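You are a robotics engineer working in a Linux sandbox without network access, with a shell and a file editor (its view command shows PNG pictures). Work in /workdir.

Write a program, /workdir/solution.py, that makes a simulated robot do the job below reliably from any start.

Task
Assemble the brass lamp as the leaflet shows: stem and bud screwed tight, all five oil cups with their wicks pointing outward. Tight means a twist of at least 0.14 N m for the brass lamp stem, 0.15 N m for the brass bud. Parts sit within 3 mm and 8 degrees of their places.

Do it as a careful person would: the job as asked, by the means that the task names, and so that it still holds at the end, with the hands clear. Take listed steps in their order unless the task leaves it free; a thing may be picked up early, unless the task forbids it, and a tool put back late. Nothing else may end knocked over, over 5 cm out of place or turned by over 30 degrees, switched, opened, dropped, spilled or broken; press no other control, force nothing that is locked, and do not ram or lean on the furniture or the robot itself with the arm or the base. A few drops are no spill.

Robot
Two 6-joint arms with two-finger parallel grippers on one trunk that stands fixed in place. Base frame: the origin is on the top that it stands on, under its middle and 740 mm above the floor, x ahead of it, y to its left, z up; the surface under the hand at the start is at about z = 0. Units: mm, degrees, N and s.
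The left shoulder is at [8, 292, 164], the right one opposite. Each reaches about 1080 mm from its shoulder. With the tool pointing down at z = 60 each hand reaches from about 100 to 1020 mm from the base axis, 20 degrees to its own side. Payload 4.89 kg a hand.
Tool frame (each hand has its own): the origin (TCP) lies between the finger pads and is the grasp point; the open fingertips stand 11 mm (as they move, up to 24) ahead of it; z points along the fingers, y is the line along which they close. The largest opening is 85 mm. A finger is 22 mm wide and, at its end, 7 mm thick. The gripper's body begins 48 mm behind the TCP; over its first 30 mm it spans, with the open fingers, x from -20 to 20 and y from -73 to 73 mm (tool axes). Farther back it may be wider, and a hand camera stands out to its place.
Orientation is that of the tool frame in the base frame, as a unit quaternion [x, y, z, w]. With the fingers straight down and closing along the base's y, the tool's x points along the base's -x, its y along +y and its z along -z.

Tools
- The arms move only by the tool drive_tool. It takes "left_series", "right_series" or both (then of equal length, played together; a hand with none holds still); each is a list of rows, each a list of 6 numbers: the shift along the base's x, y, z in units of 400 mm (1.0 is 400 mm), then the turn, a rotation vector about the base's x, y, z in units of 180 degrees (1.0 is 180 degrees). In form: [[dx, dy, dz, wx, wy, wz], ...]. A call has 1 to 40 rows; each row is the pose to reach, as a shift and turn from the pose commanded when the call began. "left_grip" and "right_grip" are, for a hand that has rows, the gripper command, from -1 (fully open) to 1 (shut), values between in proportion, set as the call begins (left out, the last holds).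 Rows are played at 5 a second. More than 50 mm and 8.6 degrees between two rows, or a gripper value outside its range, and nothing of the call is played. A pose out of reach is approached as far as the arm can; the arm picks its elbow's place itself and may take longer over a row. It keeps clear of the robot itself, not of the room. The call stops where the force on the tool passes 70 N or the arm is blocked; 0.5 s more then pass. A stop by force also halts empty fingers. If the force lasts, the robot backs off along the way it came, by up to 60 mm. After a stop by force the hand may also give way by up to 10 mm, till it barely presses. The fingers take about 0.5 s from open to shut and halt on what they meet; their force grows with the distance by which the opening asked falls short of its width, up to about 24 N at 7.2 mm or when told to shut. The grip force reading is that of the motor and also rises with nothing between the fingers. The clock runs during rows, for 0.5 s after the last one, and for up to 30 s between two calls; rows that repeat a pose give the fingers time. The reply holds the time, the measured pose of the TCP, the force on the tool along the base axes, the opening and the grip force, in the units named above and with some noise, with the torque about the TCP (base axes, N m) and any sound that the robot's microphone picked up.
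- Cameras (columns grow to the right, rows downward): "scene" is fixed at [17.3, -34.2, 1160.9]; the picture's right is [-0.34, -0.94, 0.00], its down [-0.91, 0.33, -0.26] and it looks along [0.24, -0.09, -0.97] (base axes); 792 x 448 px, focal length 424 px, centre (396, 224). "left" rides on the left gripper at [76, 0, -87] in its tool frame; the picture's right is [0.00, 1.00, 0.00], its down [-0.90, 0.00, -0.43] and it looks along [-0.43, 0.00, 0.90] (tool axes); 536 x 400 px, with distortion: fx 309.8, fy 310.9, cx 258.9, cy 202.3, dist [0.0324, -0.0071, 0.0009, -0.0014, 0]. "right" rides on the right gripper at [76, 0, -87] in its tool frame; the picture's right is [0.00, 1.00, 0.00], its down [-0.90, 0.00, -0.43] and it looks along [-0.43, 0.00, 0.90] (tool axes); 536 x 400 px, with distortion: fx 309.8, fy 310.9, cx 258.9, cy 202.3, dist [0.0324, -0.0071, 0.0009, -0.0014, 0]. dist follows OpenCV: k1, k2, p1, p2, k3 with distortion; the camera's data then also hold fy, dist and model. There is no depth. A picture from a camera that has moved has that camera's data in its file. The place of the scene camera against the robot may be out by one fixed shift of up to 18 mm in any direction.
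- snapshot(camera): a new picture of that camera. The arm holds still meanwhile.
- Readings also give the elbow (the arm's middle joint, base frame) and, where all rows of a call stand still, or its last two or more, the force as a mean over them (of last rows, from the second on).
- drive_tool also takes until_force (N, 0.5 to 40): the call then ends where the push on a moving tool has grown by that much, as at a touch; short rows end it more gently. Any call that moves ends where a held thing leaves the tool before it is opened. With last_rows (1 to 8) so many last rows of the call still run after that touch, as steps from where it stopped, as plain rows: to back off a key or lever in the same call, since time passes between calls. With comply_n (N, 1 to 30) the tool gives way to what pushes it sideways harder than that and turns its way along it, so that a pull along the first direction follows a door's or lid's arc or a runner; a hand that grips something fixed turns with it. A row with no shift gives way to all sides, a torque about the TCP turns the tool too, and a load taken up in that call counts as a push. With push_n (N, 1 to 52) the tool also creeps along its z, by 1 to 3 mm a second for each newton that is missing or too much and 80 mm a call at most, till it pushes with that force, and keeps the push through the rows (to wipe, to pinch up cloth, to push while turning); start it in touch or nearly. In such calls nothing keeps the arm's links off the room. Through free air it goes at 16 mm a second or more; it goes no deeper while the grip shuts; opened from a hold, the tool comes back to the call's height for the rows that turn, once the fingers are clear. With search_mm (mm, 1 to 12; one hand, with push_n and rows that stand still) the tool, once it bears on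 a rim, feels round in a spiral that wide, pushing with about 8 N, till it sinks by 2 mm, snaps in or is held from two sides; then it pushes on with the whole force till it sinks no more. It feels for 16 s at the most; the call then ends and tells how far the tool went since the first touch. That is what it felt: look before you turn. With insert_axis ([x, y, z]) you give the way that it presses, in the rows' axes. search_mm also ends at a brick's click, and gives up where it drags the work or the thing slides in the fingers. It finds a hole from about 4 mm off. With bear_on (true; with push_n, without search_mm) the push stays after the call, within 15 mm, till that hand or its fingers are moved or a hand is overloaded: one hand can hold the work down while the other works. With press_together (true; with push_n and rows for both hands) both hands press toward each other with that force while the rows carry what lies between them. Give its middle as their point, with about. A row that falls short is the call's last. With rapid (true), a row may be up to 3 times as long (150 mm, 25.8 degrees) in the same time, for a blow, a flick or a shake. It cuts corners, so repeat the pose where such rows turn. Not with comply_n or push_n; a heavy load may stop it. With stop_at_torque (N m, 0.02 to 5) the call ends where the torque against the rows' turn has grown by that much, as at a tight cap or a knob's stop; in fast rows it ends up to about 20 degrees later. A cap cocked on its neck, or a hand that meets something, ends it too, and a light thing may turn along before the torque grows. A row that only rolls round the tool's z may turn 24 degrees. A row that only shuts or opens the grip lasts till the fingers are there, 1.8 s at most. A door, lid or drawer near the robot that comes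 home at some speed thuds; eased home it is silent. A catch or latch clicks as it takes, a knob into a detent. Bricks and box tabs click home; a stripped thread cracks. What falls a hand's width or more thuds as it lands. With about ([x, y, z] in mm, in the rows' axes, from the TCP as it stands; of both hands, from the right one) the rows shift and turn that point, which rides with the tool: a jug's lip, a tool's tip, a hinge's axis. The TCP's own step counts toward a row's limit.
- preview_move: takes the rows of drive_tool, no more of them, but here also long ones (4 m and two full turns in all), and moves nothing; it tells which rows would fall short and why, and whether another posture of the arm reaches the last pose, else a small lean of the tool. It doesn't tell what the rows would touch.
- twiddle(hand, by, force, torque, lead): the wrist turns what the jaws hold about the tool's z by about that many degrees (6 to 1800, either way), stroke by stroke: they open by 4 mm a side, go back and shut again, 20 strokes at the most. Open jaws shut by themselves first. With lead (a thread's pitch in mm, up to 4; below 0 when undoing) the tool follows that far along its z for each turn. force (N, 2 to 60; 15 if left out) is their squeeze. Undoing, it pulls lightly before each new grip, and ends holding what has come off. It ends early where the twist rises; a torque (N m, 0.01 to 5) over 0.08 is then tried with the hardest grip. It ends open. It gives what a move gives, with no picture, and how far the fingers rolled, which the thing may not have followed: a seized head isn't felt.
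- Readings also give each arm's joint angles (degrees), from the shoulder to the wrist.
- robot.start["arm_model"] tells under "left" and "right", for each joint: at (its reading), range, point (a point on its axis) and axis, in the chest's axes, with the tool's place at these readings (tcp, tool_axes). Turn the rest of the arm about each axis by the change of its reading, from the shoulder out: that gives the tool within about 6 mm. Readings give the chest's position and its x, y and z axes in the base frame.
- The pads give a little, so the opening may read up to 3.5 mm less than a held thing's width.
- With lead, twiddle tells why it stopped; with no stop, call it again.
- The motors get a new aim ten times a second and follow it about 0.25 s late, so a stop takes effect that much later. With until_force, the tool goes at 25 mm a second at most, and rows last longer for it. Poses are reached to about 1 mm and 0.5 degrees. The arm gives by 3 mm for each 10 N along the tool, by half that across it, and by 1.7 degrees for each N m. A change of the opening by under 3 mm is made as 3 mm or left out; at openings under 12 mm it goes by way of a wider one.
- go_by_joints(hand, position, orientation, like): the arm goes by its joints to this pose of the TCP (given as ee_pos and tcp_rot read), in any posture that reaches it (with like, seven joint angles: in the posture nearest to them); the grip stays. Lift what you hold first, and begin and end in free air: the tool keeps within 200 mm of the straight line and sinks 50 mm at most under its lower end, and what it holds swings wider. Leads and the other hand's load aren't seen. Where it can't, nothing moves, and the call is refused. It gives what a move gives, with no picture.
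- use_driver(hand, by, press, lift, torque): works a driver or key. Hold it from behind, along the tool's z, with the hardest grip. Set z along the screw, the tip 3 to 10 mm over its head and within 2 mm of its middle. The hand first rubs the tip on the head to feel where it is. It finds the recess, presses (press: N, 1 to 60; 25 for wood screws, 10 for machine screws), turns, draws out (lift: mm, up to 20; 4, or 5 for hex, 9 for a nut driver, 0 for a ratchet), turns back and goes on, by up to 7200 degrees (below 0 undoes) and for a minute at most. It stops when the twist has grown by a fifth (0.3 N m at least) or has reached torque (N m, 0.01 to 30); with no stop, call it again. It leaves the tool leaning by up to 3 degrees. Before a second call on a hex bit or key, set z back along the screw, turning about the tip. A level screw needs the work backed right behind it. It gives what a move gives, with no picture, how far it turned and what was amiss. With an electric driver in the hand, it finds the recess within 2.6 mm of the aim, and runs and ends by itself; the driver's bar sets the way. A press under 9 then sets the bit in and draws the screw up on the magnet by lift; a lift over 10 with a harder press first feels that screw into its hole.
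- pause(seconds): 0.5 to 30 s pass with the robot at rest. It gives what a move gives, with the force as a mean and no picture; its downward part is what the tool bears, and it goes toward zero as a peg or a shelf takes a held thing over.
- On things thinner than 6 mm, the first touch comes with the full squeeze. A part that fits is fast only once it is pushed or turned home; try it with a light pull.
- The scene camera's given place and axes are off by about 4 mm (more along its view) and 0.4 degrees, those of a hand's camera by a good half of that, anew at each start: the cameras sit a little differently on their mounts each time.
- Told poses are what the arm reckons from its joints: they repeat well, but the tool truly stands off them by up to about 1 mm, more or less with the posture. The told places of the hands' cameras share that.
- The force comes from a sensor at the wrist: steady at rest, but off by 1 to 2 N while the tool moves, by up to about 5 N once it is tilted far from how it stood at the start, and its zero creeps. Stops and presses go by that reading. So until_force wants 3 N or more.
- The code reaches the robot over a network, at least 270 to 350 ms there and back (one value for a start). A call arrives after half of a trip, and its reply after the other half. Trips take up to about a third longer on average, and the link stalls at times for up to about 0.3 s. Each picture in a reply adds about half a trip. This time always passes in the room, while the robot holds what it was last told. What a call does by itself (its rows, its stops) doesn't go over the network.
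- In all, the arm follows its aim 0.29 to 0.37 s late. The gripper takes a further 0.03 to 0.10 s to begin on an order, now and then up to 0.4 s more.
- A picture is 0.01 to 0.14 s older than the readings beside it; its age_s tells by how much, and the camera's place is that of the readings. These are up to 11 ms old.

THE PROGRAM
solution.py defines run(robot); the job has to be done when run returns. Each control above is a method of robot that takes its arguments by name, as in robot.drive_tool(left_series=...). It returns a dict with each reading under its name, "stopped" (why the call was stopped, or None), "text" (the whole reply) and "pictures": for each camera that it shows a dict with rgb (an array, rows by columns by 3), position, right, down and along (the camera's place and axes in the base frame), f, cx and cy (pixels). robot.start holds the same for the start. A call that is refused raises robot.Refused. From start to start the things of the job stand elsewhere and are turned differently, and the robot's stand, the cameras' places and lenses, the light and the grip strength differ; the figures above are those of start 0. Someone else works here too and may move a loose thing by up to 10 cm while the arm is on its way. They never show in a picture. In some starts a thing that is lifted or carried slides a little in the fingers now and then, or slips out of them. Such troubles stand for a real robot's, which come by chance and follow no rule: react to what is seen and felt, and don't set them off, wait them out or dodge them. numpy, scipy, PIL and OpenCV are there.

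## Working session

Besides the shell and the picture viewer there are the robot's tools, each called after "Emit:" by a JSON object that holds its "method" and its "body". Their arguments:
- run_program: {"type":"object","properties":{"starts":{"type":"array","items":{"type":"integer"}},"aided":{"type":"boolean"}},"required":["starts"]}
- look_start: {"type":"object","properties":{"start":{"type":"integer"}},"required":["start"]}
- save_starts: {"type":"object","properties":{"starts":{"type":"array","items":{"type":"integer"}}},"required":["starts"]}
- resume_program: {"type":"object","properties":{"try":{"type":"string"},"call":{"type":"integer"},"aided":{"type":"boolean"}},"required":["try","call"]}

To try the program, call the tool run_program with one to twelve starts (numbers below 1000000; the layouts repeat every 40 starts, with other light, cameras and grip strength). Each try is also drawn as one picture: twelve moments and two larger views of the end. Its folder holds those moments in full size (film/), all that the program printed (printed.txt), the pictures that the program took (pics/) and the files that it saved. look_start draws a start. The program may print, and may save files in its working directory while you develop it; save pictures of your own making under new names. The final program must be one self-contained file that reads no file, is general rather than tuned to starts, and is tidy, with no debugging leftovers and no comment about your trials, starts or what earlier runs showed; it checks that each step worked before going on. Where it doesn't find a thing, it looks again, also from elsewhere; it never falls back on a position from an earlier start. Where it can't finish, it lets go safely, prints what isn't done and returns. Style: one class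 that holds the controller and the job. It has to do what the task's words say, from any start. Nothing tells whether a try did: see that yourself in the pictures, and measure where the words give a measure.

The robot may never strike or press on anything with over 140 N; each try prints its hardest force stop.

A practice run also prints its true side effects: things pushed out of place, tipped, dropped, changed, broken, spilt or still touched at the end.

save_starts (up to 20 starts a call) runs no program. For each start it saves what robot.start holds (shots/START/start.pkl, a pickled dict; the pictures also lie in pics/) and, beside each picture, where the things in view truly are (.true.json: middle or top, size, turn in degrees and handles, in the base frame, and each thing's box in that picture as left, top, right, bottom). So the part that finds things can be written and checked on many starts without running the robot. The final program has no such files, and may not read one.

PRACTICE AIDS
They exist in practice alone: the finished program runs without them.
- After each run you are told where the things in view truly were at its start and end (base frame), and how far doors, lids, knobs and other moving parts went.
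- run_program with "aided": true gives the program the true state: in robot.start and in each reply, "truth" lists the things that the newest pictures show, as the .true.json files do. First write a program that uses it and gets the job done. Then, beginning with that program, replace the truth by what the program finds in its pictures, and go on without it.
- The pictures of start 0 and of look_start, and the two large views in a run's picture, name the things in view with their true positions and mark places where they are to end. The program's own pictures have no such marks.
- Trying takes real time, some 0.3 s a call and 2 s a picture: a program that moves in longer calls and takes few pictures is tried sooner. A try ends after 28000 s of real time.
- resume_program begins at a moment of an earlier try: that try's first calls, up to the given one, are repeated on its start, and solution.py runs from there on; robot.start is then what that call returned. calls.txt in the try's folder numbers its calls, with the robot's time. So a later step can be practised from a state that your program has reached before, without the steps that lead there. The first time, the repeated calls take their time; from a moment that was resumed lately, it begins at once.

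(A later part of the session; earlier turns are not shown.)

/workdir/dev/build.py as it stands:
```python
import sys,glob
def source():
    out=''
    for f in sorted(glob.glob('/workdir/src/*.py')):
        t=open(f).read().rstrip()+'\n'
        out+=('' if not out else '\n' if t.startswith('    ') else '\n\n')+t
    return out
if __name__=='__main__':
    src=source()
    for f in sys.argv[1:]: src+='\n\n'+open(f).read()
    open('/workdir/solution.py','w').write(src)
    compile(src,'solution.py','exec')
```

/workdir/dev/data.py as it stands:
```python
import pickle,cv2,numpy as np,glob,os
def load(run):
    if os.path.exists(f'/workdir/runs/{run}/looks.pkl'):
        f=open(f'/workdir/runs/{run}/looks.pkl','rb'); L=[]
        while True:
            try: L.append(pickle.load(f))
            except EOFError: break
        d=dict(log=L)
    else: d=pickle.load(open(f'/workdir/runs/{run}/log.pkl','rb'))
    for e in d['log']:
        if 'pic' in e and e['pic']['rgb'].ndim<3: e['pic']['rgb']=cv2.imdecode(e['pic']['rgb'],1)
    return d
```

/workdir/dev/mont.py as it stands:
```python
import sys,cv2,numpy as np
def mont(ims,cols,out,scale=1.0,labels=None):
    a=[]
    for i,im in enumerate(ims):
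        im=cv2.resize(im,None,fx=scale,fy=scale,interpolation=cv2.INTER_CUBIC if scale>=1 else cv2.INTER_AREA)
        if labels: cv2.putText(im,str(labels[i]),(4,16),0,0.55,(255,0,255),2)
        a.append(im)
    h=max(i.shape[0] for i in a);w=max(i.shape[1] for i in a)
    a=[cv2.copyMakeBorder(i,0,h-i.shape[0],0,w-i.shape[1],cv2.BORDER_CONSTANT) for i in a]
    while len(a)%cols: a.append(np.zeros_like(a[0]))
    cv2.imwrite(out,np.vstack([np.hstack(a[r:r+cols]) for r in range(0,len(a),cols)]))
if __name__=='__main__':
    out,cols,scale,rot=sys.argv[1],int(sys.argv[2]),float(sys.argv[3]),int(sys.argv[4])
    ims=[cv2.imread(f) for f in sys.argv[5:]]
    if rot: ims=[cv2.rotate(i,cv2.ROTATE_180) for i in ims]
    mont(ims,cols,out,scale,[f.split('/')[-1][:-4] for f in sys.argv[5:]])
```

```bash
cd /workdir && cat src/d_motion.py
```

```text
# ---------------------------------------------------------------- ways to hold a part

# The height on the part at which the pads touch, its width there, the openings to come with, how far the
# fingertips may reach past that height, the headings of the jaws, and how much a grip of that family is disliked.
ALL_ROUND = range(0, 360, 15)
GRIP_FAMILIES = {
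    "stem": [(66, 30, (48,), (18, 11, 6), ALL_ROUND, 0)],
    "bracket": [(20, 30, (48,), (6, 2), ALL_ROUND, 0)],
    "bud": [(20, 26, (44, 37), (11, 7, 3), ALL_ROUND, 0)],
    "cup": [(26, 42, (58, 51), (15, 10, 5), [angle for angle in ALL_ROUND if abs(wrap(angle, 180)) <= 45], 0),
            (26, 51, (66, 60), (15, 10, 5), (90, 270), 12),
            (5, 8, (24,), (4,), range(0, 360, 30), 40)],
}


@functools.cache
def grips_for(kind):
    """The ways to hold a part, each with the tool's pose in the part's frame."""
    grips, top = [], shape_of(kind).skin[:, 2].max()
    for height, width, openings, bites, headings, dislike in GRIP_FAMILIES[kind]:
        for opening, bite, angle, pitch in itertools.product(openings, bites, headings, range(-180, 180, 15)):
            pose = shift(4.5 * (width > 45), 0, height) @ turn(Z, angle) @ turn(Y, pitch) @ DOWN
            beside_spout = abs(wrap(angle, 180)) ** 2 / 300 if kind == "cup" and width == 42 else 0
            grips.append(SimpleNamespace(
                pose=pose @ shift(0, 0, bite - fingertip(width)), width=width, opening=opening, pitch=pitch,
                advance=fingertip(width) - fingertip(opening), way=max(bite + top - height + 22, 60),
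                cost=dislike + beside_spout + (pitch / 15) ** 2 + bites[0] - bite + openings[0] - opening))
    return grips


# ---------------------------------------------------------------- the job

PARTS = ("stem", "bracket", "bud") + ("cup",) * 5
THREADED, PITCH = ("stem", "bud"), 1.25
RUN_DOWN_TORQUE, FINAL_TORQUE = 0.2, 0.26
# How far above its seat a part stands on the rim when it misses, and below what height it has gone in.
DEPTHS = {"stem": (11, 8), "bracket": (36, 4), "bud": (10, 7.3), "cup": (11.4, 6)}
FEELING = [radius * level(angle) for radius, angles in ((0, [0]), (1.3, (0, 180, 60, 240, 120, 300)), (2.4, range(30, 390, 40)))
           for angle in angles]

LIKELY, SURE = 0.27, 0.38
ON_TABLE = np.array([0.1, 0.1, 4, 2, 2, 0.4])
IN_HAND = np.array([2, 8, 6, 4, 0.6, 5])
OVERVIEW = [(300, 260, 20), (300, -80, 20), (300, -400, 20)]
NOOKS = [(80, -170, 20), (520, -330, 20), (200, -560, 20), (470, 0, 20), (100, 170, 20), (520, 330, 20), (200, 520, 20),
         (-60, -250, 20), (-60, 250, 20)]

ROBOT_GAP, ROOM_GAP = 42.0, 25.0
TIGHT = (1.5, 5.0)
PARKED = np.array([0.0, -5.0, 52.0, 47.0, 90.0, 0.0])
SWINGS = (0.0, 60.0)


class LampAssembler:
    """Drives the two arms, keeps track of what stands on the table and assembles the lamp."""

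    def __init__(self, robot):
        self.robot = robot
        self.reading = robot.start
        self.scenery, self.loose, self.lamp = [], [], None
        self.mishaps = []
        self.active = HANDS[0]
        self.arms = {}
        for hand in HANDS:
            base = np.add(robot.start["chest position"], robot.start["arm_model"][hand]["point"][0])
            self.arms[hand] = SimpleNamespace(
                side=-np.sign(base[1]), base=base, held=None, correction=np.eye(4), slack=3.0,
                mount=invert(self.tool(hand)) @ camera_pose(robot.start["pictures"][hand]))

    # ------------------------------------------------------------ readings and plain moves

    def tool(self, hand):
        pose = shift(self.reading[hand + "_ee_pos"])
        pose[:3, :3] = Rotation.from_quat(self.reading[hand + "_tcp_rot"]).as_matrix()
        return pose

    def joints(self, hand):
        return np.delete(self.reading[hand + "_joint angles"], 2)

    def opening(self, hand):
        return self.reading[hand + "_opening"]

    def play(self, hand, poses, opening=None, **options):
        """One call of drive_tool; tells whether the hand got to the last pose."""
        start = self.tool(hand)
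        options[hand + "_series"] = [[*((pose[:3, 3] - start[:3, 3]) / 400), *(rotation_between(start, pose) / 180)]
                                     for pose in poses]
        if opening is not None:
            options[hand + "_grip"] = float(np.clip(1 - 2 * opening / FULL_OPENING, -1, 1))
        self.reading = self.robot.drive_tool(**options)
        end = self.tool(hand)
        return (not self.reading["stopped"] and length(end[:3, 3] - poses[-1][:3, 3]) < 4
                and length(rotation_between(end, poses[-1])) < 2.5)

    def follow(self, hand, poses, **options):
        """Plays poses, and the way between them, in as many calls as they need."""
        poses = list(poses)
        while poses:
            start = self.tool(hand)
            poses[:1] = self.line(start, poses[0], 49)
            count = len(list(itertools.takewhile(lambda pose: length(rotation_between(start, pose)) < 165, poses[:40])))
            if not self.play(hand, poses[:count], **options):
                return False
            poses = poses[count:]
        return True

    @staticmethod
    def line(start, end, step=45.0):
        count = max(length(end[:3, 3] - start[:3, 3]) / step, length(rotation_between(start, end)) / 8, 1)
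        return [blend(start, end, share) for share in np.linspace(0, 1, int(np.ceil(count)) + 1)[1:]]

    def slide(self, hand, goal, step, **options):
        """Moves a hand along a straight line, by a step each row."""
        return self.follow(hand, self.line(self.tool(hand), goal, step) + [goal], **options)

    def set_jaws(self, hand, opening):
        self.play(hand, [self.tool(hand)] * 3, opening)

    # ------------------------------------------------------------ keeping clear

    def things(self, but=None):
        return [thing for thing in self.scenery + self.loose + [self.lamp] if thing and thing is not but]

    def room_distance(self, points, but=None):
        """The distance from points to the table, the wall behind it and the things on it, exact up to 100 mm."""
        wall = max([thing.pose[0, 3] + LEAFLET_DEPTH + 45 for thing in self.scenery if thing.kind == "leaflet"] + [700])
        distance = np.minimum(points[..., 2], wall - points[..., 0])
        for thing in self.things(but):
            near = length(points - middle_of(thing)) < thing.shape.size + 100
            distance[near] = np.minimum(distance[near], thing_distance(thing, points[near]))
        return distance

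    def room_gap(self, hand, joints, opening, held=None, but=None):
        """For each posture, how far the arm, the gripper and its load stay from everything in the room."""
        at = arm_points(self.arms[hand], joints)
        points = gripper_points(round(opening))
        if held:
            points = np.vstack([points, carry(held.pose, held.shape.points[::2])])
        gap = self.room_distance(carry(at.tool, points), but).min(1)
        links = arm_links(at)[3:]
        centres = np.stack([np.linspace(start, end, 7, axis=1) for start, end, _ in links], 1)
        radii = np.array([radius for _, _, radius in links])
        return np.minimum(gap, (self.room_distance(centres, but).min(2) - radii - 10).min(1))

    def robot_gap(self, hand, joints, opening, other_joints):
        """For each posture, how far the arm stays from its own root, the mast and the other arm."""
        at, other = arm_points(self.arms[hand], joints), arm_points(self.arms[OTHER[hand]], other_joints)
        links, counts = arm_links(at), (3, 8, 3, 8, 3, 3, 3)
        wide, half = 45 + 0.12 * opening, opening / 2
        balls = np.array([(0, 0, -65, 35), (0, wide, -60, 20), (0, -wide, -60, 20), (80, 0, -100, 30),
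                          (0, half, -15, 18), (0, -half, -15, 18), (0, half, 10, 12), (0, -half, 10, 12)])
        centres = np.concatenate([np.linspace(start, end, count, axis=1) for (start, end, _), count in zip(links[2:], counts)]
                                 + [carry(at.tool, balls[:, :3])], 1)
        radii = np.hstack([np.repeat([radius for _, _, radius in links[2:]], counts), balls[:, 3]])
        other_hand = [(*carry(other.tool[0], ends), 30) for ends in
                      ([(0, 45, -60), (0, 45, 10)], [(0, -45, -60), (0, -45, 10)], [(0, 0, -100), (80, 0, -100)])]
        gaps = [(capsule_distance(centres, *link) - radii).min(1) for link in MAST + arm_links(other) + other_hand]
        gaps += [(capsule_distance(centres[:, -17:], start[:, None], end[:, None], radius) - radii[-17:]).min(1)
                 for start, end, radius in links[:4]]
        return np.min(gaps, 0)

    def strain(self, hand, tools, opening, room, held=None, but=None):
        """How awkward each tool pose is, for each swing of the other arm; infinite where it can't be taken.

        Room is the least and the comfortable distance from the things around.
        """
        tools = np.reshape(tools, (-1, 4, 4))
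        joints, good = arm_joints(self.arms[hand], tools)
        strain = np.full((len(SWINGS), len(tools)), np.inf)
        if good.any():
            gap = self.room_gap(hand, joints[good], opening, held, but)
            strain[:, good] = np.where(gap < room[0], np.inf, 15 * np.maximum(room[1] - gap, 0) / np.ptp(room))
            good = np.isfinite(strain[0])
        for k, swing in enumerate(SWINGS if good.any() else ()):
            gap = self.robot_gap(hand, joints[good], opening, self.parked(swing))
            strain[k, good] += np.where(gap < 18, np.inf, (np.maximum(52 - gap, 0) / 3) ** 2) + 8 * bool(swing)
        for other, pose in self.mishaps:
            apart = length(tools[:, :3, 3] - pose[:3, 3]) / 40 + length((tools - pose)[:, :3, :3].reshape(-1, 9))
            strain += 60 * np.exp(-2 * apart ** 2) * (other == hand)
        return strain + np.maximum(np.abs(joints[:, 5]) - 135, 0) + np.maximum(np.abs(joints[:, 4] - 90) - 55, 0)

    def route(self, hand, goal, opening):
        """Tool poses that lead to the goal by the joints, over whatever is in the way, or None."""
        arm, start, routes = self.arms[hand], self.tool(hand), [(-np.inf, None)]
        lowest = min(start[2, 3], goal[2, 3])
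        for height in [0] + [height for height in (150, 210, 270, 340, 430, 540) if height > lowest + 20]:
            ends = [shift(0, 0, max(height - pose[2, 3], 0)) @ pose for pose in (start, goal)]
            rise = self.line(start, ends[0]) if height > start[2, 3] else []
            descent = self.line(ends[1], goal) if height > goal[2, 3] else []
            joints, reached = arm_joints(arm, ends)
            if height and not reached.all():
                continue
            for middle in (joints.mean(0), (joints.mean(0) * (2, 1, 1, 1, 1, 2) + PARKED * (0, 1, 1, 1, 1, 0)) / 2):
                poses = rise + self.joint_line(hand, [joints[0], middle, joints[1]], ends) + descent
                margin = self.route_margin(hand, [start] + poses, opening, len(rise), len(descent))
                if margin >= 0:
                    return poses
                routes.append((margin, poses))
        margin, poses = max(routes, key=lambda entry: entry[0])
        return poses if margin > -10 else None

    def joint_line(self, hand, postures, ends):
        """The rows of a move that leads through some postures from one tool pose to another."""
        fine = arm_points(self.arms[hand], np.vstack([np.linspace(a, b, 60) for a, b in zip(postures, postures[1:])])).tool
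        turned = np.degrees(Rotation.from_matrix(fine[1:, :3, :3] @ fine[:-1, :3, :3].transpose(0, 2, 1)).magnitude())
        rows = np.cumsum(np.maximum(length(np.diff(fine[:, :3, 3], axis=0)) / 42, turned / 7.2))
        marks = np.searchsorted(rows, np.linspace(0, rows[-1], int(rows[-1]) + 2)[1:-1]) + 1
        poses = [ends[0], *fine[marks], ends[1]]
        return [pose for a, b in zip(poses, poses[1:]) for pose in self.line(a, b, 49)]

    def route_margin(self, hand, poses, opening, rising, descending):
        """How much room a route has to spare; its ends may be as tight as the poses it joins."""
        dense = np.array([pose for a, b in zip(poses, poses[1:]) for pose in (a, blend(a, b, 0.5))] + poses[-1:])
        joints, reached = arm_joints(self.arms[hand], dense)
        if not reached[2:].all():
            return -np.inf
        room = self.room_gap(hand, joints, opening, self.arms[hand].held)
        robot = self.robot_gap(hand, joints, opening, self.joints(OTHER[hand]))
        from_start, to_goal = (length(dense[:, :3, 3] - dense[end, :3, 3]) for end in (0, -1))
        index = np.arange(len(dense))
        from_start[index <= 2 * rising] = to_goal[index >= len(dense) - 1 - 2 * descending] = 0
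        spare = room - np.minimum(ROOM_GAP, np.minimum(room[0] + from_start / 4, room[-1] + to_goal / 4) - 1)
        robot -= np.minimum(ROBOT_GAP, np.minimum(robot[0] + from_start / 8, robot[-1] + to_goal / 8) - 4)
        return min(np.where(room < 8, 10 * spare, spare).min(), robot.min())

    def travel(self, hand, goal, opening=None):
        """Moves a hand through free air; tells whether it got there, and remembers the goal if it didn't."""
        poses = self.route(hand, goal, max(opening or 0, self.opening(hand)))
        if poses and self.follow(hand, poses + [goal], opening=opening):
            return True
        self.mishaps.append((hand, goal))
        return False

    @staticmethod
    def parked(swing):
        return PARKED + (swing, 0, 0, 0, 0, 0)

    def is_parked(self, hand, swing):
        return np.abs(self.joints(hand) - self.parked(swing))[:5].max() < 4

    def park(self, hand, swing=0.0):
        """Raises an arm out of the other's way, swung toward the middle by so many degrees."""
        for _ in range(3):
            joints = self.parked(swing)
            joints[5] = np.clip(self.joints(hand)[5], -100, 100)
            if self.is_parked(hand, swing) or self.travel(hand, arm_points(self.arms[hand], joints).tool[0]):
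                return True
            self.slide(hand, shift(0, 0, 30) @ self.tool(hand) @ shift(0, 0, -30), 5, until_force=10)
        return False

    def visit(self, hand, swing, goal, opening):
        """Takes a hand to a pose after the other arm has made room."""
        other = OTHER[hand]
        if not self.is_parked(other, swing):
            if not (self.park(self.active) and self.park(OTHER[self.active]) and self.park(other, swing)):
                return False
        self.active = hand
        return self.travel(hand, goal, opening)
```

```bash
cd /workdir && cat src/e_job.py
```

```text
    # ------------------------------------------------------------ looking

    def look(self, hand):
        """A view from a hand's camera, with the robot's own parts masked."""
        arm, other = self.arms[hand], OTHER[hand]
        picture = self.robot.snapshot(camera=hand)["pictures"][hand]
        view = make_view(picture, camera_pose(picture) @ arm.correction, arm.slack)
        view.tool = camera_pose(picture) @ invert(arm.mount)
        links = (MAST + arm_links(arm_points(arm, self.joints(hand)))[:6]
                 + arm_links(arm_points(self.arms[other], self.joints(other))))
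        hide(view, [carry(view.tool, block) for block in finger_blocks(self.opening(hand))]
             + [np.vstack([start + radius * BALL, end + radius * BALL]) for start, end, radius in links])
        return view

    def outlooks(self, hand, spot, distance, dips, but):
        """Tool poses from which a hand's camera sees a spot: their bearings, postures and costs for each swing."""
        arm, sights, tools = self.arms[hand], grid(distance * np.array([1, 1.35]), range(0, 360, 20), dips), []
        for reach, bearing, dip in sights:
            camera = shift(spot) @ turn(Z, bearing + 90) @ turn(X, 90 + dip) @ shift(0, 0, -reach) @ turn(X, -8)
            tools.append(camera @ invert(arm.mount))
        tools = np.array(tools)
        joints = arm_joints(arm, tools)[0]
        probes = spot + np.array([0 * X, X, -X, Y, -Y]) * distance / 12
        rays = np.linspace(probes, carry(tools, [arm.mount[:3, 3]]), 24, axis=2)[:, :, 2:]
        blocked = self.room_distance(rays, but) < 3
        for start, end, radius in (MAST + arm_links(arm_points(arm, joints))[:6]
                                   + arm_links(arm_points(self.arms[OTHER[hand]], self.parked(0)))[:4]):
            blocked = blocked | (capsule_distance(rays, start.reshape(-1, 1, 1, 3), end.reshape(-1, 1, 1, 3), radius) < 10)
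        costs = 60 * blocked.any(2).mean(1) + 40 * (sights[:, 0] / distance - 1) + np.abs(sights[:, 2] - dips[0]) / 3
        return SimpleNamespace(hand=hand, tools=tools, joints=joints, bearings=sights[:, 1],
                               costs=costs + self.strain(hand, tools, FULL_OPENING, (20, 35)))

    def look_round(self, spot, distance, count, dips=(58, 70, 45, 32), hands=HANDS, but=None):
        """Views of a spot from several sides."""
        choices, views = [self.outlooks(hand, np.array(spot, float), distance, dips, but) for hand in hands], []
        for _ in range(count + 4):
            costs = np.array([choice.costs + 14 * (choice.hand != self.active)
                              + (np.abs(choice.joints - self.joints(choice.hand)) * (1, 1, 1, 1, 1, 0.6)).max(1) / 15
                              for choice in choices])
            which, swing, index = np.unravel_index(costs.argmin(), costs.shape)
            if len(views) == count or np.isinf(costs.min()):
                break
            choice = choices[which]
            if self.visit(choice.hand, SWINGS[swing], choice.tools[index], FULL_OPENING):
                views.append(self.look(choice.hand))
            for other in choices:
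                other.costs += np.maximum(80 - np.abs(wrap(other.bearings - choice.bearings[index])), 0)
        return views

    def locate_lamp(self, views):
        """Updates the lamp's pose, also if it has been moved; tells whether the views show it."""
        lamp = track(self.lamp, views, ON_TABLE, 2)
        if lamp.quality < SURE:
            lamp = max(lamp, find_lamp(lamp.kind, views, lamp.pose[:3, 3], 120), key=lambda thing: thing.evidence)
        if lamp.quality > LIKELY:
            self.lamp = make_thing(lamp.kind, lamp.pose)
        return lamp.quality > LIKELY

    def calibrate(self, hand):
        """Finds how a camera really sits on its hand, from views of the foot from four sides."""
        arm = self.arms[hand]
        for _ in range(3):
            views = self.look_round(middle_of(self.lamp), 230, 4, (70, 58), (hand,))
            if len(views) > 2 and self.locate_lamp(views):
                foot = fit(self.lamp, [altered(view, slack=0.5) for view in views], (0.1, 0.1, 1, 30, 30, 0.1),
                           (6, 5, 4, 3, 2, 2, 1.5, 1, 1, 1), shift(self.lamp.pose[:2, 3], 0), (0.2, 0.2, 0.2, 3, 3, 3))
                if foot.quality > SURE:
                    self.lamp, arm.correction, arm.slack = make_thing(foot.kind, foot.pose), foot.mount_error, 0.5
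                    return True
        return False

    def unmounted(self):
        """The kinds of the parts that are still to go on the lamp, in their order."""
        return PARTS[len(self.lamp.kind) - 1:] if self.lamp else PARTS

    def unfound(self):
        found = [part.kind for part in self.loose]
        return [kind for kind in dict.fromkeys(self.unmounted()) if found.count(kind) < self.unmounted().count(kind)]

    def take_stock(self, views):
        """Forgets the loose parts that the views show to be gone, and recognises the ones that are new."""
        self.loose = [part for part in self.loose if brass_share(part, views) > 0.6]
        tried = []
        while self.unfound():
            shown = [screened(view, self.things()) for view in views]
            spots = [spot for spot in brass_spots(shown, self.lamp) if all(length(spot - old) > 12 for old in tried)]
            if not spots or len(tried) > 20:
                break
            for spot in spots:
                near = best_views(shown, spot)
                if len(near) > 1 and self.unfound() and all(thing_distance(part, spot) > 12 for part in self.loose):
                    floors = (-2, 26) if spot[2] < 100 else (105, 160)
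                    part = max((recognise(kind, near, spot, max(14, 0.4 * shape_of(kind).size), floors)
                                for kind in self.unfound()), key=lambda thing: thing.evidence)
                    if part.quality > LIKELY and part.evidence > 10:
                        self.loose.append(make_thing(part.kind, part.pose))
            tried += spots

    def survey(self, dips):
        """Looks the whole table over from high up; tells whether the lamp's foot is there."""
        views = [view for spot in OVERVIEW for view in self.look_round(spot, 500, 2, dips)]
        if not views:
            return False
        self.scenery = find_flat("board", views, 2) + find_flat("leaflet", views, 1)
        shown = [screened(view, self.scenery) for view in views]
        for spot in brass_spots(shown, None)[:3]:
            near = best_views(shown, spot)
            lamp = near and find_lamp(self.lamp.kind if self.lamp else (("foot", 0),), near, spot, 50)
            if lamp and lamp.quality > LIKELY:
                self.lamp = make_thing(lamp.kind, lamp.pose)
                self.take_stock(views)
                return True
        return False

    def examine(self, part):
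        """A part's pose from two close views, or None if it isn't where it was thought to be."""
        middle, floor = middle_of(part), carry(part.pose, part.shape.points)[:, 2].min()
        views = self.look_round(middle, 150 + 0.8 * part.shape.size, 2, but=part)
        if len(views) < 2:
            return None
        if length((middle - self.lamp.pose[:3, 3])[:2]) < 100:
            self.locate_lamp([screened(view, [part]) for view in views])
        views = [screened(view, self.things(part)) for view in views]
        seen = recognise(part.kind, views, middle, 12, (max(floor - 12, -2), floor + 10))
        return make_thing(seen.kind, seen.pose) if seen.quality > LIKELY else None

    def find(self, kind):
        """A loose part of a kind, freshly examined; where it is missing, the search widens step by step."""
        places = NOOKS + [None] + NOOKS
        for _ in range(len(places) + 10):
            part = next((part for part in self.loose if part.kind == kind), None)
            if part:
                seen = self.examine(part)
                self.loose = [other for other in self.loose if other is not part]
                if seen:
                    self.loose.insert(0, seen)
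                    return seen
                x, y, z = middle_of(part)
                places = [(x, y, 20 + z / 4)] * 2 + places
            elif not places:
                break
            elif spot := places.pop(0):
                views = self.look_round(spot, 330, 3, (50, 35, 65))
                if views and length(np.subtract(spot, self.lamp.pose[:3, 3])) < 200:
                    self.locate_lamp(views)
                if views:
                    self.take_stock(views)
            else:
                self.survey((60, 72))
        return None

    # ------------------------------------------------------------ planning

    def lamp_seats(self, kind, _grip=None):
        """The poses in which a part of a kind may go on the lamp."""
        if kind == "cup":
            return [self.lamp.pose @ seat_of(kind, socket) for socket in range(5) if (kind, socket) not in self.lamp.kind]
        yaws = range(-180, 180, 72 if kind == "bracket" else 30)
        return [shift(self.lamp.pose[:2, 3], SEAT_HEIGHTS[kind]) @ turn(Z, yaw) for yaw in yaws]

    def table_seats(self, kind, grip):
        """Poses on free parts of the table, as near to upright as a grip allows."""
        spots = grid(range(170, 440, 30), range(-330, 331, 30), [15])
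        free = np.min([thing_distance(thing, spots) for thing in self.things()], 0)
        spots = spots[np.argsort(length(spots - (300, 0, 0)) / 20 - np.minimum(free, shape_of(kind).size + 45))[:3]]
        attitude = turn(unit(np.cross(Z, grip[:3, 2])), max(lean(grip @ DOWN) - 50, 0))
        attitude[2, 3] = -carry(attitude, shape_of(kind).points)[:, 2].min()
        return [shift(spot[:2], 0) @ turn(Z, yaw) @ attitude for spot in spots for yaw in range(0, 360, 45)]

    def seat_strain(self, hand, grip, pose, seats):
        """How awkward it is, for each swing, to put a part that is held in a pose on each seat and draw back."""
        tools = np.array(seats) @ pose
        ways = [tools @ shift(0, 0, grip.advance), tools @ shift(0, 0, -25), tools @ shift(0, 0, -grip.way),
                shift(0, 0, 25) @ tools, shift(0, 0, 75) @ tools]
        return self.strain(hand, ways, grip.opening, TIGHT).reshape(len(SWINGS), len(ways), -1).max(1)

    def plan(self, part, seats_for=None, grips=None, limit=np.inf):
        """The easiest way to take hold of a part and to bring it to one of the seats, or None."""
        grips = grips or grips_for(part.kind)
        tools = part.pose @ np.array([grip.pose for grip in grips])
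        tilts, options = lean(tools @ DOWN), []
        for hand in HANDS:
            joints, good = arm_joints(self.arms[hand], tools)
            costs = (tilts / 15) ** 2 + np.abs(joints[:, 5]) / 40 + 5 * (hand != self.active) + [grip.cost for grip in grips]
            options += [(costs[k], k, hand) for k in np.flatnonzero(good & (tilts < 68))]
        best = SimpleNamespace(cost=limit, hand=None)
        for cost, k, hand in sorted(options):
            if cost >= best.cost - 3:
                break
            grip = grips[k]
            way = np.array([tools[k] @ shift(0, 0, z) for z in (grip.advance, -12, -25, -40, -grip.way)])
            fingers = carry(way, gripper_points(grip.opening))
            if fingers[..., 2].min() < TIGHT[0] or thing_distance(part, fingers).min() < 1:
                continue
            costs = cost + self.strain(hand, [*way, shift(0, 0, 20) @ way[3]], grip.opening, TIGHT, but=part).max(1)
            if seats_for and costs.min() < best.cost:
                costs = costs + self.seat_strain(hand, grip, grip.pose, seats_for(part.kind, grip.pose)).min(1)
            if costs.min() < best.cost:
                best = SimpleNamespace(cost=costs.min(), hand=hand, swing=costs.argmin(), grip=grip, seats_for=seats_for)
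        return best if best.hand else None

    def choose_seat(self, plan, seats_for):
        """The seat that is easiest for the part as it is really held, or None."""
        arm = self.arms[plan.hand]
        pose = invert(arm.held.pose)
        seats = seats_for(arm.held.kind, pose)
        joints = arm_joints(arm, np.array(seats) @ pose)[0]
        costs = self.seat_strain(plan.hand, plan.grip, pose, seats)[plan.swing] + length(joints - self.joints(plan.hand)) / 30
        return seats[costs.argmin()] if np.isfinite(costs.min()) else None

    # ------------------------------------------------------------ handling

    def reach_for(self, part, plan, doubt):
        """Brings the open jaws round a part, after a last look at it; tells whether they got there."""
        hand, grip = plan.hand, plan.grip
        if not self.visit(hand, SWINGS[plan.swing], part.pose @ grip.pose @ shift(0, 0, -grip.way), grip.opening):
            return False
        view = screened(self.look(hand), [thing for thing in self.things() if length(middle_of(thing) - middle_of(part)) > 8])
        seen = fit(part, [view], doubt, expected=part.pose)
        goal = seen.pose @ grip.pose
        if seen.quality > LIKELY and self.follow(hand, [goal @ shift(0, 0, -grip.way)] * 2) \
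                and self.slide(hand, goal, 4, until_force=6):
            return True
        self.mishaps.append((hand, goal))
        self.slide(hand, goal @ shift(0, 0, -grip.way), 10)
        return False

    def let_go(self, plan):
        """Opens the jaws and draws back; what they held is noted where it was left."""
        hand, arm = plan.hand, self.arms[plan.hand]
        if arm.held:
            self.loose.insert(0, make_thing(arm.held.kind, self.tool(hand) @ arm.held.pose))
            arm.held = None
        self.set_jaws(hand, plan.grip.opening)
        self.slide(hand, self.tool(hand) @ shift(0, 0, -plan.grip.way), 12)

    def still_holds(self, hand):
        """Tells whether the jaws hold something; a part that has slipped out is noted below where that was."""
        arm = self.arms[hand]
        if arm.held and self.opening(hand) < 3:
            self.loose.insert(0, make_thing(arm.held.kind, self.tool(hand) @ arm.held.pose))
            arm.held = None
        return arm.held is not None

    def track_held(self, hand, view):
        """Updates how the part sits in the jaws; tells whether the view shows that."""
        arm = self.arms[hand]
        view = screened(view, [self.lamp])
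        view.pose = invert(view.tool) @ view.pose
        held = track(arm.held, [view], IN_HAND)
        if held.quality < SURE:
            held = max(held, track(arm.held, [view], 3 * IN_HAND, 10), key=lambda thing: thing.evidence)
        if held.quality > LIKELY:
            arm.held = make_thing(held.kind, held.pose)
        return held.quality > LIKELY

    def pick(self, part, plan):
        """Grips a part and lifts it off; tells whether it is in the jaws."""
        hand, grip = plan.hand, plan.grip
        if not self.reach_for(part, plan, (2, 2, 2, 1, 1, 1)):
            return False
        self.set_jaws(hand, 0)
        tool = self.tool(hand)
        if not -5 < self.opening(hand) - grip.width < 3:
            self.mishaps.append((hand, tool))
            self.let_go(plan)
            return False
        self.loose = [other for other in self.loose if other is not part]
        self.arms[hand].held = make_thing(part.kind, invert(grip.pose))
        lifted = [shift(0, 0, height) @ tool for height in (2, 4, 7, 10, 14, 18)]
        if self.follow(hand, lifted + self.line(lifted[-1], lifted[-1] @ shift(0, 0, -40), 5), until_force=12):
            return True
        self.mishaps.append((hand, tool))
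        if self.still_holds(hand):
            self.slide(hand, tool, 2, until_force=5)
            self.let_go(plan)
        return False

    def sight_seat(self, hand, seat):
        """From one picture, the tool pose that puts the held part on the lamp's seat nearest to a given one, or None."""
        view = self.look(hand)
        if not self.track_held(hand, view):
            return None
        held = self.arms[hand].held
        view = screened(view, [make_thing(held.kind, view.tool @ held.pose)])
        before = self.lamp.pose
        if not self.locate_lamp([view]):
            return None
        seat = shift(self.lamp.pose[:3, 3] - before[:3, 3]) @ seat
        seat = min(self.lamp_seats(held.kind), key=lambda other: length((other - seat)[:3].ravel()))
        return seat @ invert(held.pose)

    def insert(self, hand, goal):
        """Lowers the held part by feel, trying around the goal where it meets a rim; tells whether it went in."""
        rim, entered = DEPTHS[self.arms[hand].held.kind]
        height = rim + 4
        for offset in FEELING:
            raised = shift(self.tool(hand)[:2, 3] - goal[:2, 3], height) @ goal
            self.follow(hand, self.line(self.tool(hand), raised, 6) + [shift(offset[:2], height) @ goal] * 2)
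            self.slide(hand, shift(offset[:2], -3) @ goal, 1.5, until_force=4)
            height = self.tool(hand)[2, 3] - goal[2, 3]
            if not self.still_holds(hand) or not entered < height < rim + 3:
                break
            height += 4
        return self.still_holds(hand) and height <= entered

    def put_on_lamp(self, plan):
        """Carries the held part to the lamp and sets it in its seat; tells whether that is over."""
        hand, arm = plan.hand, self.arms[plan.hand]
        for _ in range(4):
            seat = self.choose_seat(plan, self.lamp_seats) if self.still_holds(hand) else None
            if seat is None:
                break
            clear = self.lamp.shape.skin[:, 2].max() + 18 - seat[2, 3]
            if not self.travel(hand, shift(0, 0, clear) @ seat @ invert(arm.held.pose)):
                continue
            goal = self.sight_seat(hand, seat) if self.still_holds(hand) else None
            if goal is None or length((goal - self.tool(hand))[:2, 3]) > 15:
                continue
            self.slide(hand, shift(0, 0, clear) @ goal, 5)
            if self.slide(hand, shift(0, 0, DEPTHS[arm.held.kind][0] + 12) @ goal, 5, until_force=6):
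                goal = self.sight_seat(hand, seat)
                if goal is not None and self.insert(hand, goal):
                    self.let_go(plan)
                    break
            self.slide(hand, shift(0, 0, 45) @ self.tool(hand), 6)
        return not self.still_holds(hand)

    def put_down(self, plan):
        """Sets the held part on a free part of the table, or else on what is below it."""
        hand = plan.hand
        for _ in range(3):
            seat = self.choose_seat(plan, self.table_seats) if self.still_holds(hand) else None
            if seat is None or self.travel(hand, shift(0, 0, 45) @ seat @ invert(self.arms[hand].held.pose)):
                break
        if self.still_holds(hand):
            held, tool = self.arms[hand].held, self.tool(hand)
            height = carry(tool @ held.pose, held.shape.points)[:, 2].min()
            self.slide(hand, shift(0, 0, -height - 5) @ tool, 2, until_force=4)
            self.let_go(plan)

    def bring(self, part):
        """Takes a part to the lamp or, where no grip allows that, to a better place and attitude on the table."""
        plan = self.plan(part, self.lamp_seats, limit=120)
        if not plan or plan.cost > 70:
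            plan = self.plan(part, self.table_seats, limit=plan.cost - 50 if plan else np.inf) or plan
        if plan and self.pick(part, plan):
            self.track_held(plan.hand, self.look(plan.hand))
            if plan.seats_for == self.table_seats or not self.put_on_lamp(plan):
                self.put_down(plan)

    def twiddle(self, hand, angle, torque):
        """Turns what is between the jaws; tells whether the twist rose to the torque."""
        self.reading = self.robot.twiddle(hand=hand, by=angle, force=20, torque=torque, lead=np.copysign(PITCH, angle))
        return "twist" in (self.reading["stopped"] or "")

    def screw(self, part, undo):
        """Screws down a part that stands on its thread, or undoes one that is cocked; tells whether it came tight."""
        upright = make_thing(part.kind, shift(self.lamp.pose[:2, 3], part.pose[2, 3]))
        known = self.loose
        self.loose = [upright if other is part else other for other in known]
        plan = self.plan(upright, grips=[grip for grip in grips_for(part.kind) if grip.pitch == 0])
        tight = False
        if plan and self.reach_for(upright, plan, (0.1, 0.1, 1, 0.7, 0.7, 1)):
            if undo:
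                self.twiddle(plan.hand, -900, 2 * FINAL_TORQUE)
            elif tight := any(self.twiddle(plan.hand, 900, RUN_DOWN_TORQUE) for _ in range(3)):
                self.twiddle(plan.hand, 90, FINAL_TORQUE)
            self.let_go(plan)
        self.loose = known
        return tight

    # ------------------------------------------------------------ the steps

    def misfit(self, part):
        """For the nearest free seat: its socket, and how far the part is aside, above and turned from it."""
        sockets = [k for k in range(5 if part.kind == "cup" else 1) if (part.kind, k) not in self.lamp.kind]
        offsets = {k: invert(self.lamp.pose @ seat_of(part.kind, k)) @ part.pose for k in sockets}
        socket = min(sockets, key=lambda k: length(offsets[k][:3, 3]))
        offset = offsets[socket]
        turned = length(rotation_between(np.eye(4), offset)) if part.kind == "cup" else lean(offset)
        return SimpleNamespace(socket=socket, aside=length(offset[:2, 3]), above=offset[2, 3], turned=turned)

    def mount(self, kind):
        """Puts one more part on the lamp, looking after each move at what came of it; tells whether it sits."""
        turns, tight = 0, kind not in THREADED
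        for attempt in range(1, 15):
            part = self.find(kind)
            if not part:
                break
            off = self.misfit(part)
            if off.aside < 2.5 and abs(off.above) < 2 and off.turned < 5 and tight:
                yaw = heading((part if kind == "bracket" else self.lamp).pose[:3, 0])
                self.lamp = make_thing(self.lamp.kind + ((kind, off.socket),), shift(self.lamp.pose[:3, 3]) @ turn(Z, yaw))
                self.loose = sorted(self.loose[1:], key=lambda other: length(middle_of(other) - self.lamp.pose[:3, 3]))
                return True
            if kind in THREADED and off.aside < 4 and off.above < DEPTHS[kind][1] + 1 and off.turned < 10 and turns < 3:
                tight, turns = self.screw(part, undo=tight), turns + 1
            else:
                turns, tight = 0, kind not in THREADED
                self.bring(part)
                if attempt % 5 == 0:
                    self.loose.reverse()
        return False

    def inspect(self):
        """Looks the finished lamp over; cups that no longer sit right count as loose again."""
        views = self.look_round(self.lamp.pose[:3, 3] + 140 * Z, 240, 3)
        if not views or not self.locate_lamp(views):
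            return
        for place in self.lamp.kind[4:]:
            seat = self.lamp.pose @ seat_of(*place)
            cup = track(make_thing("cup", seat), views, (3, 3, 8, 2, 2, 2))
            if cup.quality < LIKELY or length((cup.pose - seat)[:3, 3]) > 3 or length(rotation_between(seat, cup.pose)) > 6.5:
                self.lamp = make_thing(tuple(other for other in self.lamp.kind if other != place), self.lamp.pose)
                self.loose.insert(0, make_thing("cup", cup.pose))

    def assemble(self):
        for hand in HANDS:
            self.slide(hand, shift(0, 0, max(400 - self.tool(hand)[2, 3], 0)) @ self.tool(hand), 45)
        if not (any(self.survey(dips) for dips in ((72, 60), (60, 72), (50, 80))) and all(map(self.calibrate, HANDS))):
            return
        for _ in range(3):
            if not all(map(self.mount, self.unmounted())):
                return
            self.inspect()
            if not self.unmounted():
                return

    def finish(self):
        """Leaves the hands empty and clear, and says what isn't done."""
        for hand in (self.active, OTHER[self.active]):
            self.park(hand)
        if self.unmounted():
            print("Not done; still to go on the lamp:", ", ".join(self.unmounted()))
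        else:
            print("The lamp is assembled.")


def run(robot):
    assembler = LampAssembler(robot)
    try:
        assembler.assemble()
    except robot.Refused as refusal:
        print("The robot refused a move:", refusal)
    assembler.finish()
```

```bash
cd /workdir && cat dev/trace.py; cat dev/lib.py; wc -l runs/019_start*/trace.txt; cat /tmp/mon.txt | grep Mem | awk '{print $3}' | sort -n | tail -3
```

```text
import pickle, time, resource, traceback
np.set_printoptions(precision=1, suppress=True, linewidth=200)
TR = SimpleNamespace(file=None, depth=0, c=None, truth=[], log=[], drop=None)
def _desc(x):
    if isinstance(x, SimpleNamespace):
        if hasattr(x, 'shape') and hasattr(x, 'kind'):
            k = x.kind if isinstance(x.kind, str) else 'lamp%d' % len(x.kind)
            return '%s%s lean %.1f yaw %.1f' % (k, x.pose[:3, 3], lean(x.pose), heading(x.pose[:3, 0])) + (' q %.2f e %.0f' % (x.quality, x.evidence) if hasattr(x, 'quality') else '') + _vs(x)
        if hasattr(x, 'grip'): return 'plan(%s sw%d cost %.0f pitch %d w%d op%d %s)' % (x.hand, x.swing, x.cost, x.grip.pitch, x.grip.width, x.grip.opening, getattr(x.seats_for, '__name__', ''))
        if hasattr(x, 'aside'): return 'socket %d aside %.1f above %.1f turned %.1f' % (x.socket, x.aside, x.above, x.turned)
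        if hasattr(x, 'lens'): return 'view'
    if isinstance(x, np.ndarray): return 'pose%s tilt %.0f' % (x[:3, 3], lean(x @ DOWN)) if x.shape == (4, 4) else str(x)
    if isinstance(x, list): return '[%d]' % len(x)
    if isinstance(x, float): return '%.1f' % x
    if isinstance(x, tuple) and x and isinstance(x[0], tuple): return 'lamp%d' % len(x)
    if isinstance(x, tuple): return '(' + ','.join(map(_desc, x)) + ')'
    return getattr(x, '__name__', str(x))
def _vs(x):
    k = x.kind if isinstance(x.kind, str) else 'foot'
    c = [t for t in TR.truth if t['name'].endswith(k) and 'foot_top_z' in t]
    if not c or k in ('leaflet', 'board') or x.pose[2, 2] < -0.5 and length(x.pose[:2, 3]) < 60: return ''
    t = min(c, key=lambda t: length(np.subtract(t['centre'], middle_of(x))))
    if t['tilt'] > 8: return ' <truth %s tilt %d>' % (t['centre'], t['tilt'])
    p = shift(t['centre'][0], t['centre'][1], t['foot_top_z'][0]) @ turn(Z, t['yaw']-90) @ shift({'cup': -4.5, 'bracket': -6.4}.get(k, 0), 0, 0)
    return ' <err %s%s>' % (x.pose[:3, 3]-p[:3, 3], ' %.0f' % wrap(heading(x.pose[:3, 0])-heading(p[:3, 0]), x.shape.spin) if k in SPINS else '')
def _say(text):
    TR.file.write('%4.0f %4.0f %s%s\n' % (TR.c.reading['time'] if TR.c else 0, time.process_time(), ' '*TR.depth, text)); TR.file.flush()
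def _wrap(owner, name, enter=False, args=True, quiet=False, extra=None):
    f = owner[name] if isinstance(owner, dict) else getattr(owner, name)
    @functools.wraps(f)
    def g(*a, **k):
        shown = ', '.join(_desc(x) for x in a if not isinstance(x, LampAssembler)) if args else ''
        if enter: _say('> %s %s' % (name, shown))
        TR.depth += enter
        try: r = f(*a, **k)
        finally: TR.depth -= enter
        if not (quiet and r): _say('%s %s= %s%s' % (name, '' if enter else '(%s) ' % shown, _desc(r), ' ' + extra(*a) if extra else ''))
        return r
    if isinstance(owner, dict): owner[name] = g
    else: setattr(owner, name, g)
def _state(c, hand, *_):
    r = c.reading
    return '| %s F %s op %.1f %s' % (r[hand+'_ee_pos'], r[hand+'_contact_force'], c.opening(hand), (r['stopped'] or '')[-50:]) + ''.join(' ' + l for l in r['text'].split('\n') if 'sound' in l or 'heard' in l or 'rolled' in l)
for _n in ('survey', 'calibrate', 'find', 'examine', 'bring', 'pick', 'put_on_lamp', 'put_down', 'screw', 'mount', 'inspect', 'take_stock', 'insert', 'reach_for', 'nudge'):
    if hasattr(LampAssembler, _n): _wrap(LampAssembler, _n, enter=True)
for _n in ('plan', 'misfit', 'sight_seat', 'choose_seat'): _wrap(LampAssembler, _n, args=False)
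for _n in ('twiddle', 'set_jaws'): _wrap(LampAssembler, _n, extra=_state)
for _n in ('play', 'travel'): _wrap(LampAssembler, _n, quiet=True, extra=_state)
_wrap(LampAssembler, 'route', quiet=True)
for _n in ('recognise', 'track', 'find_lamp'): _wrap(globals(), _n, args=False)
_look, _init, _fit = LampAssembler.look, LampAssembler.__init__, fit
def fit(*a, **k):
    r = _fit(*a, **k)
    if sys._getframe(1).f_code.co_name in ('reach_for', 'calibrate', 'find_flat'): _say('fit = ' + _desc(r) + (' mount %s %s' % (r.mount_error[:3, 3], rotation_between(np.eye(4), r.mount_error)*10) if len(a) > 5 else ''))
    return r
import sys
class _Robot:
    def __init__(s, robot): s.r = robot
    def __getattr__(s, n): return getattr(s.r, n)
    def snapshot(s, **k):
        r = s.r.snapshot(**k); TR.truth = r.get('truth', []); TR.last = r['pictures'][k['camera']]; return r
def _look2(c, hand):
    v = _look(c, hand); p = dict(TR.last); p['rgb'] = cv2.imencode('.png', p['rgb'])[1]; arm = c.arms[hand]
    bare = lambda t: t and (t.kind, t.pose)
    pickle.dump(dict(cam=hand, tag=sys._getframe(1).f_code.co_name, pic=p, truth=TR.truth, reading={k: x for k, x in c.reading.items() if k not in ('truth', 'pictures')}, mount=arm.mount, corr=arm.correction, slack=arm.slack,
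                     lamp=bare(c.lamp), loose=[bare(t) for t in c.loose], scenery=[bare(t) for t in c.scenery], held=bare(arm.held)), TR.pics); TR.pics.flush()
    _say('look #%d %s %s' % (TR.count, hand, _desc(v.tool))); TR.count += 1
    return v
def _init2(c, robot):
    TR.file, TR.pics, TR.count = open('trace.txt', 'w'), open('looks.pkl', 'wb'), 0
    _init(c, _Robot(robot)); TR.c = c
LampAssembler.look, LampAssembler.__init__ = _look2, _init2
_run = run
def run(robot):
    try: _run(robot)
    except Exception: _say(traceback.format_exc()); raise
    finally: print('cpu %.0f s, %.0f MB, %d looks' % (time.process_time(), resource.getrusage(0).ru_maxrss/1e3, TR.count))
import os; os.environ['OMP_NUM_THREADS']=os.environ['OPENBLAS_NUM_THREADS']='1'
import sys,glob,time,pickle
sys.path.insert(0,'/workdir/dev')
import build; open('/tmp/lamp_src.py','w').write(build.source()); exec(compile(build.source(),'/tmp/lamp_src.py','exec'))
from data import load
from mont import mont
exec(open('/workdir/dev/truth.py').read().split('class Dev')[0])
np.set_printoptions(precision=2,suppress=True,linewidth=170)
def tool_of(e):
    r=e['reading'];h=e['cam']; p=shift(r[h+'_ee_pos']); p[:3,:3]=Rotation.from_quat(r[h+'_tcp_rot']).as_matrix(); return p
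ARMS={h:SimpleNamespace(side=-np.sign(y),base=np.array([60.1,y,163.9])) for h,y in(('left',420),('right',-420))}
def view_of(e,corr=None):
    v=make_view(e['pic'],camera_pose(e['pic'])@(np.eye(4) if corr is None else corr),3 if corr is None else 0.5); v.raw=e['pic']['rgb']
    tool=camera_pose(e['pic'])@invert(e['mount']); v.tool=tool
    links=list(MAST)
    for h in HANDS:
        l=arm_links(arm_points(ARMS[h],np.delete(e['reading'][h+'_joint angles'],2)))
        links+=l[:6] if h==e['cam'] else l
    hide(v,[carry(tool,b) for b in finger_blocks(e['reading'][e['cam']+'_opening'])]+[np.vstack([a+r*BALL,b+r*BALL]) for a,b,r in links])
    return v
def truths(e,kind): return [from_truth(t) for t in e['truth'] if t['name'].endswith(kind) and 'foot_top_z' in t]
def overlay(v,things,others=(),half=None,out=420,centre=None):
    c,d=project(v,middle_of(things[0]) if centre is None else centre)
    half=half or things[0].shape.size*1.15
    s=out/2/(half*v.lens[0,0]/d)
    M=np.array([[s,0,out/2-s*c[0]],[0,s,out/2-s*c[1]]])
    im=cv2.warpAffine(np.clip(v.rgb[...,::-1],0,255).astype(np.uint8),M,(out,out),flags=cv2.INTER_CUBIC)
    hid=cv2.warpAffine(v.hidden,M,(out,out)); im[hid>0]=im[hid>0]*0.7+np.array([60,0,0])
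    for t in things:
        E=visible_edges(v,t); o=E[:,-1]
        p=project(v,carry(t.pose,E[:,:3]))[0]*s+M[:,2]
        for q,k in zip(p,o): cv2.circle(im,tuple(np.round(q*16).astype(int)),16,(255,0,0) if k else (0,0,255),-1,cv2.LINE_AA,4)
    return im
def pose_str(t): return 'xyz %s lean %.1f yaw %.1f q %.2f'%(np.round(t.pose[:3,3],1),lean(t.pose),heading(t.pose[:3,0]),getattr(t,'quality',-1))
def rectify(v,origin,right,ur,vr,s=12,grid=5,up=Z):
    u=np.arange(ur[0],ur[1],1/s); w=np.arange(vr[1],vr[0],-1/s)
    P=np.asarray(origin,float)+u[None,:,None]*right+w[:,None,None]*up
    px=project(v,P)[0].astype(np.float32)
    im=cv2.remap(np.clip(v.rgb[...,::-1],0,255).astype(np.uint8),px,None,cv2.INTER_CUBIC)
    for a in range(int(np.ceil(ur[0]/grid))*grid,int(ur[1])+1,grid):
        x=int((a-ur[0])*s); cv2.putText(im,str(a),(x-6,12),0,0.4,(200,0,0),1)
        for b in range(int(np.ceil(vr[0]/grid))*grid,int(vr[1])+1,grid):
            y=int((vr[1]-b)*s); cv2.circle(im,(x,y),1,(255,0,0),-1)
    for b in range(int(np.ceil(vr[0]/grid))*grid,int(vr[1])+1,grid): cv2.putText(im,str(b),(0,int((vr[1]-b)*s)+4),0,0.4,(200,0,0),1)
    return im
  1173 runs/019_start22/trace.txt
   525 runs/019_start28/trace.txt
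  1113 runs/019_start3/trace.txt
   804 runs/019_start9/trace.txt
  3615 total
1793
1794
1815
```

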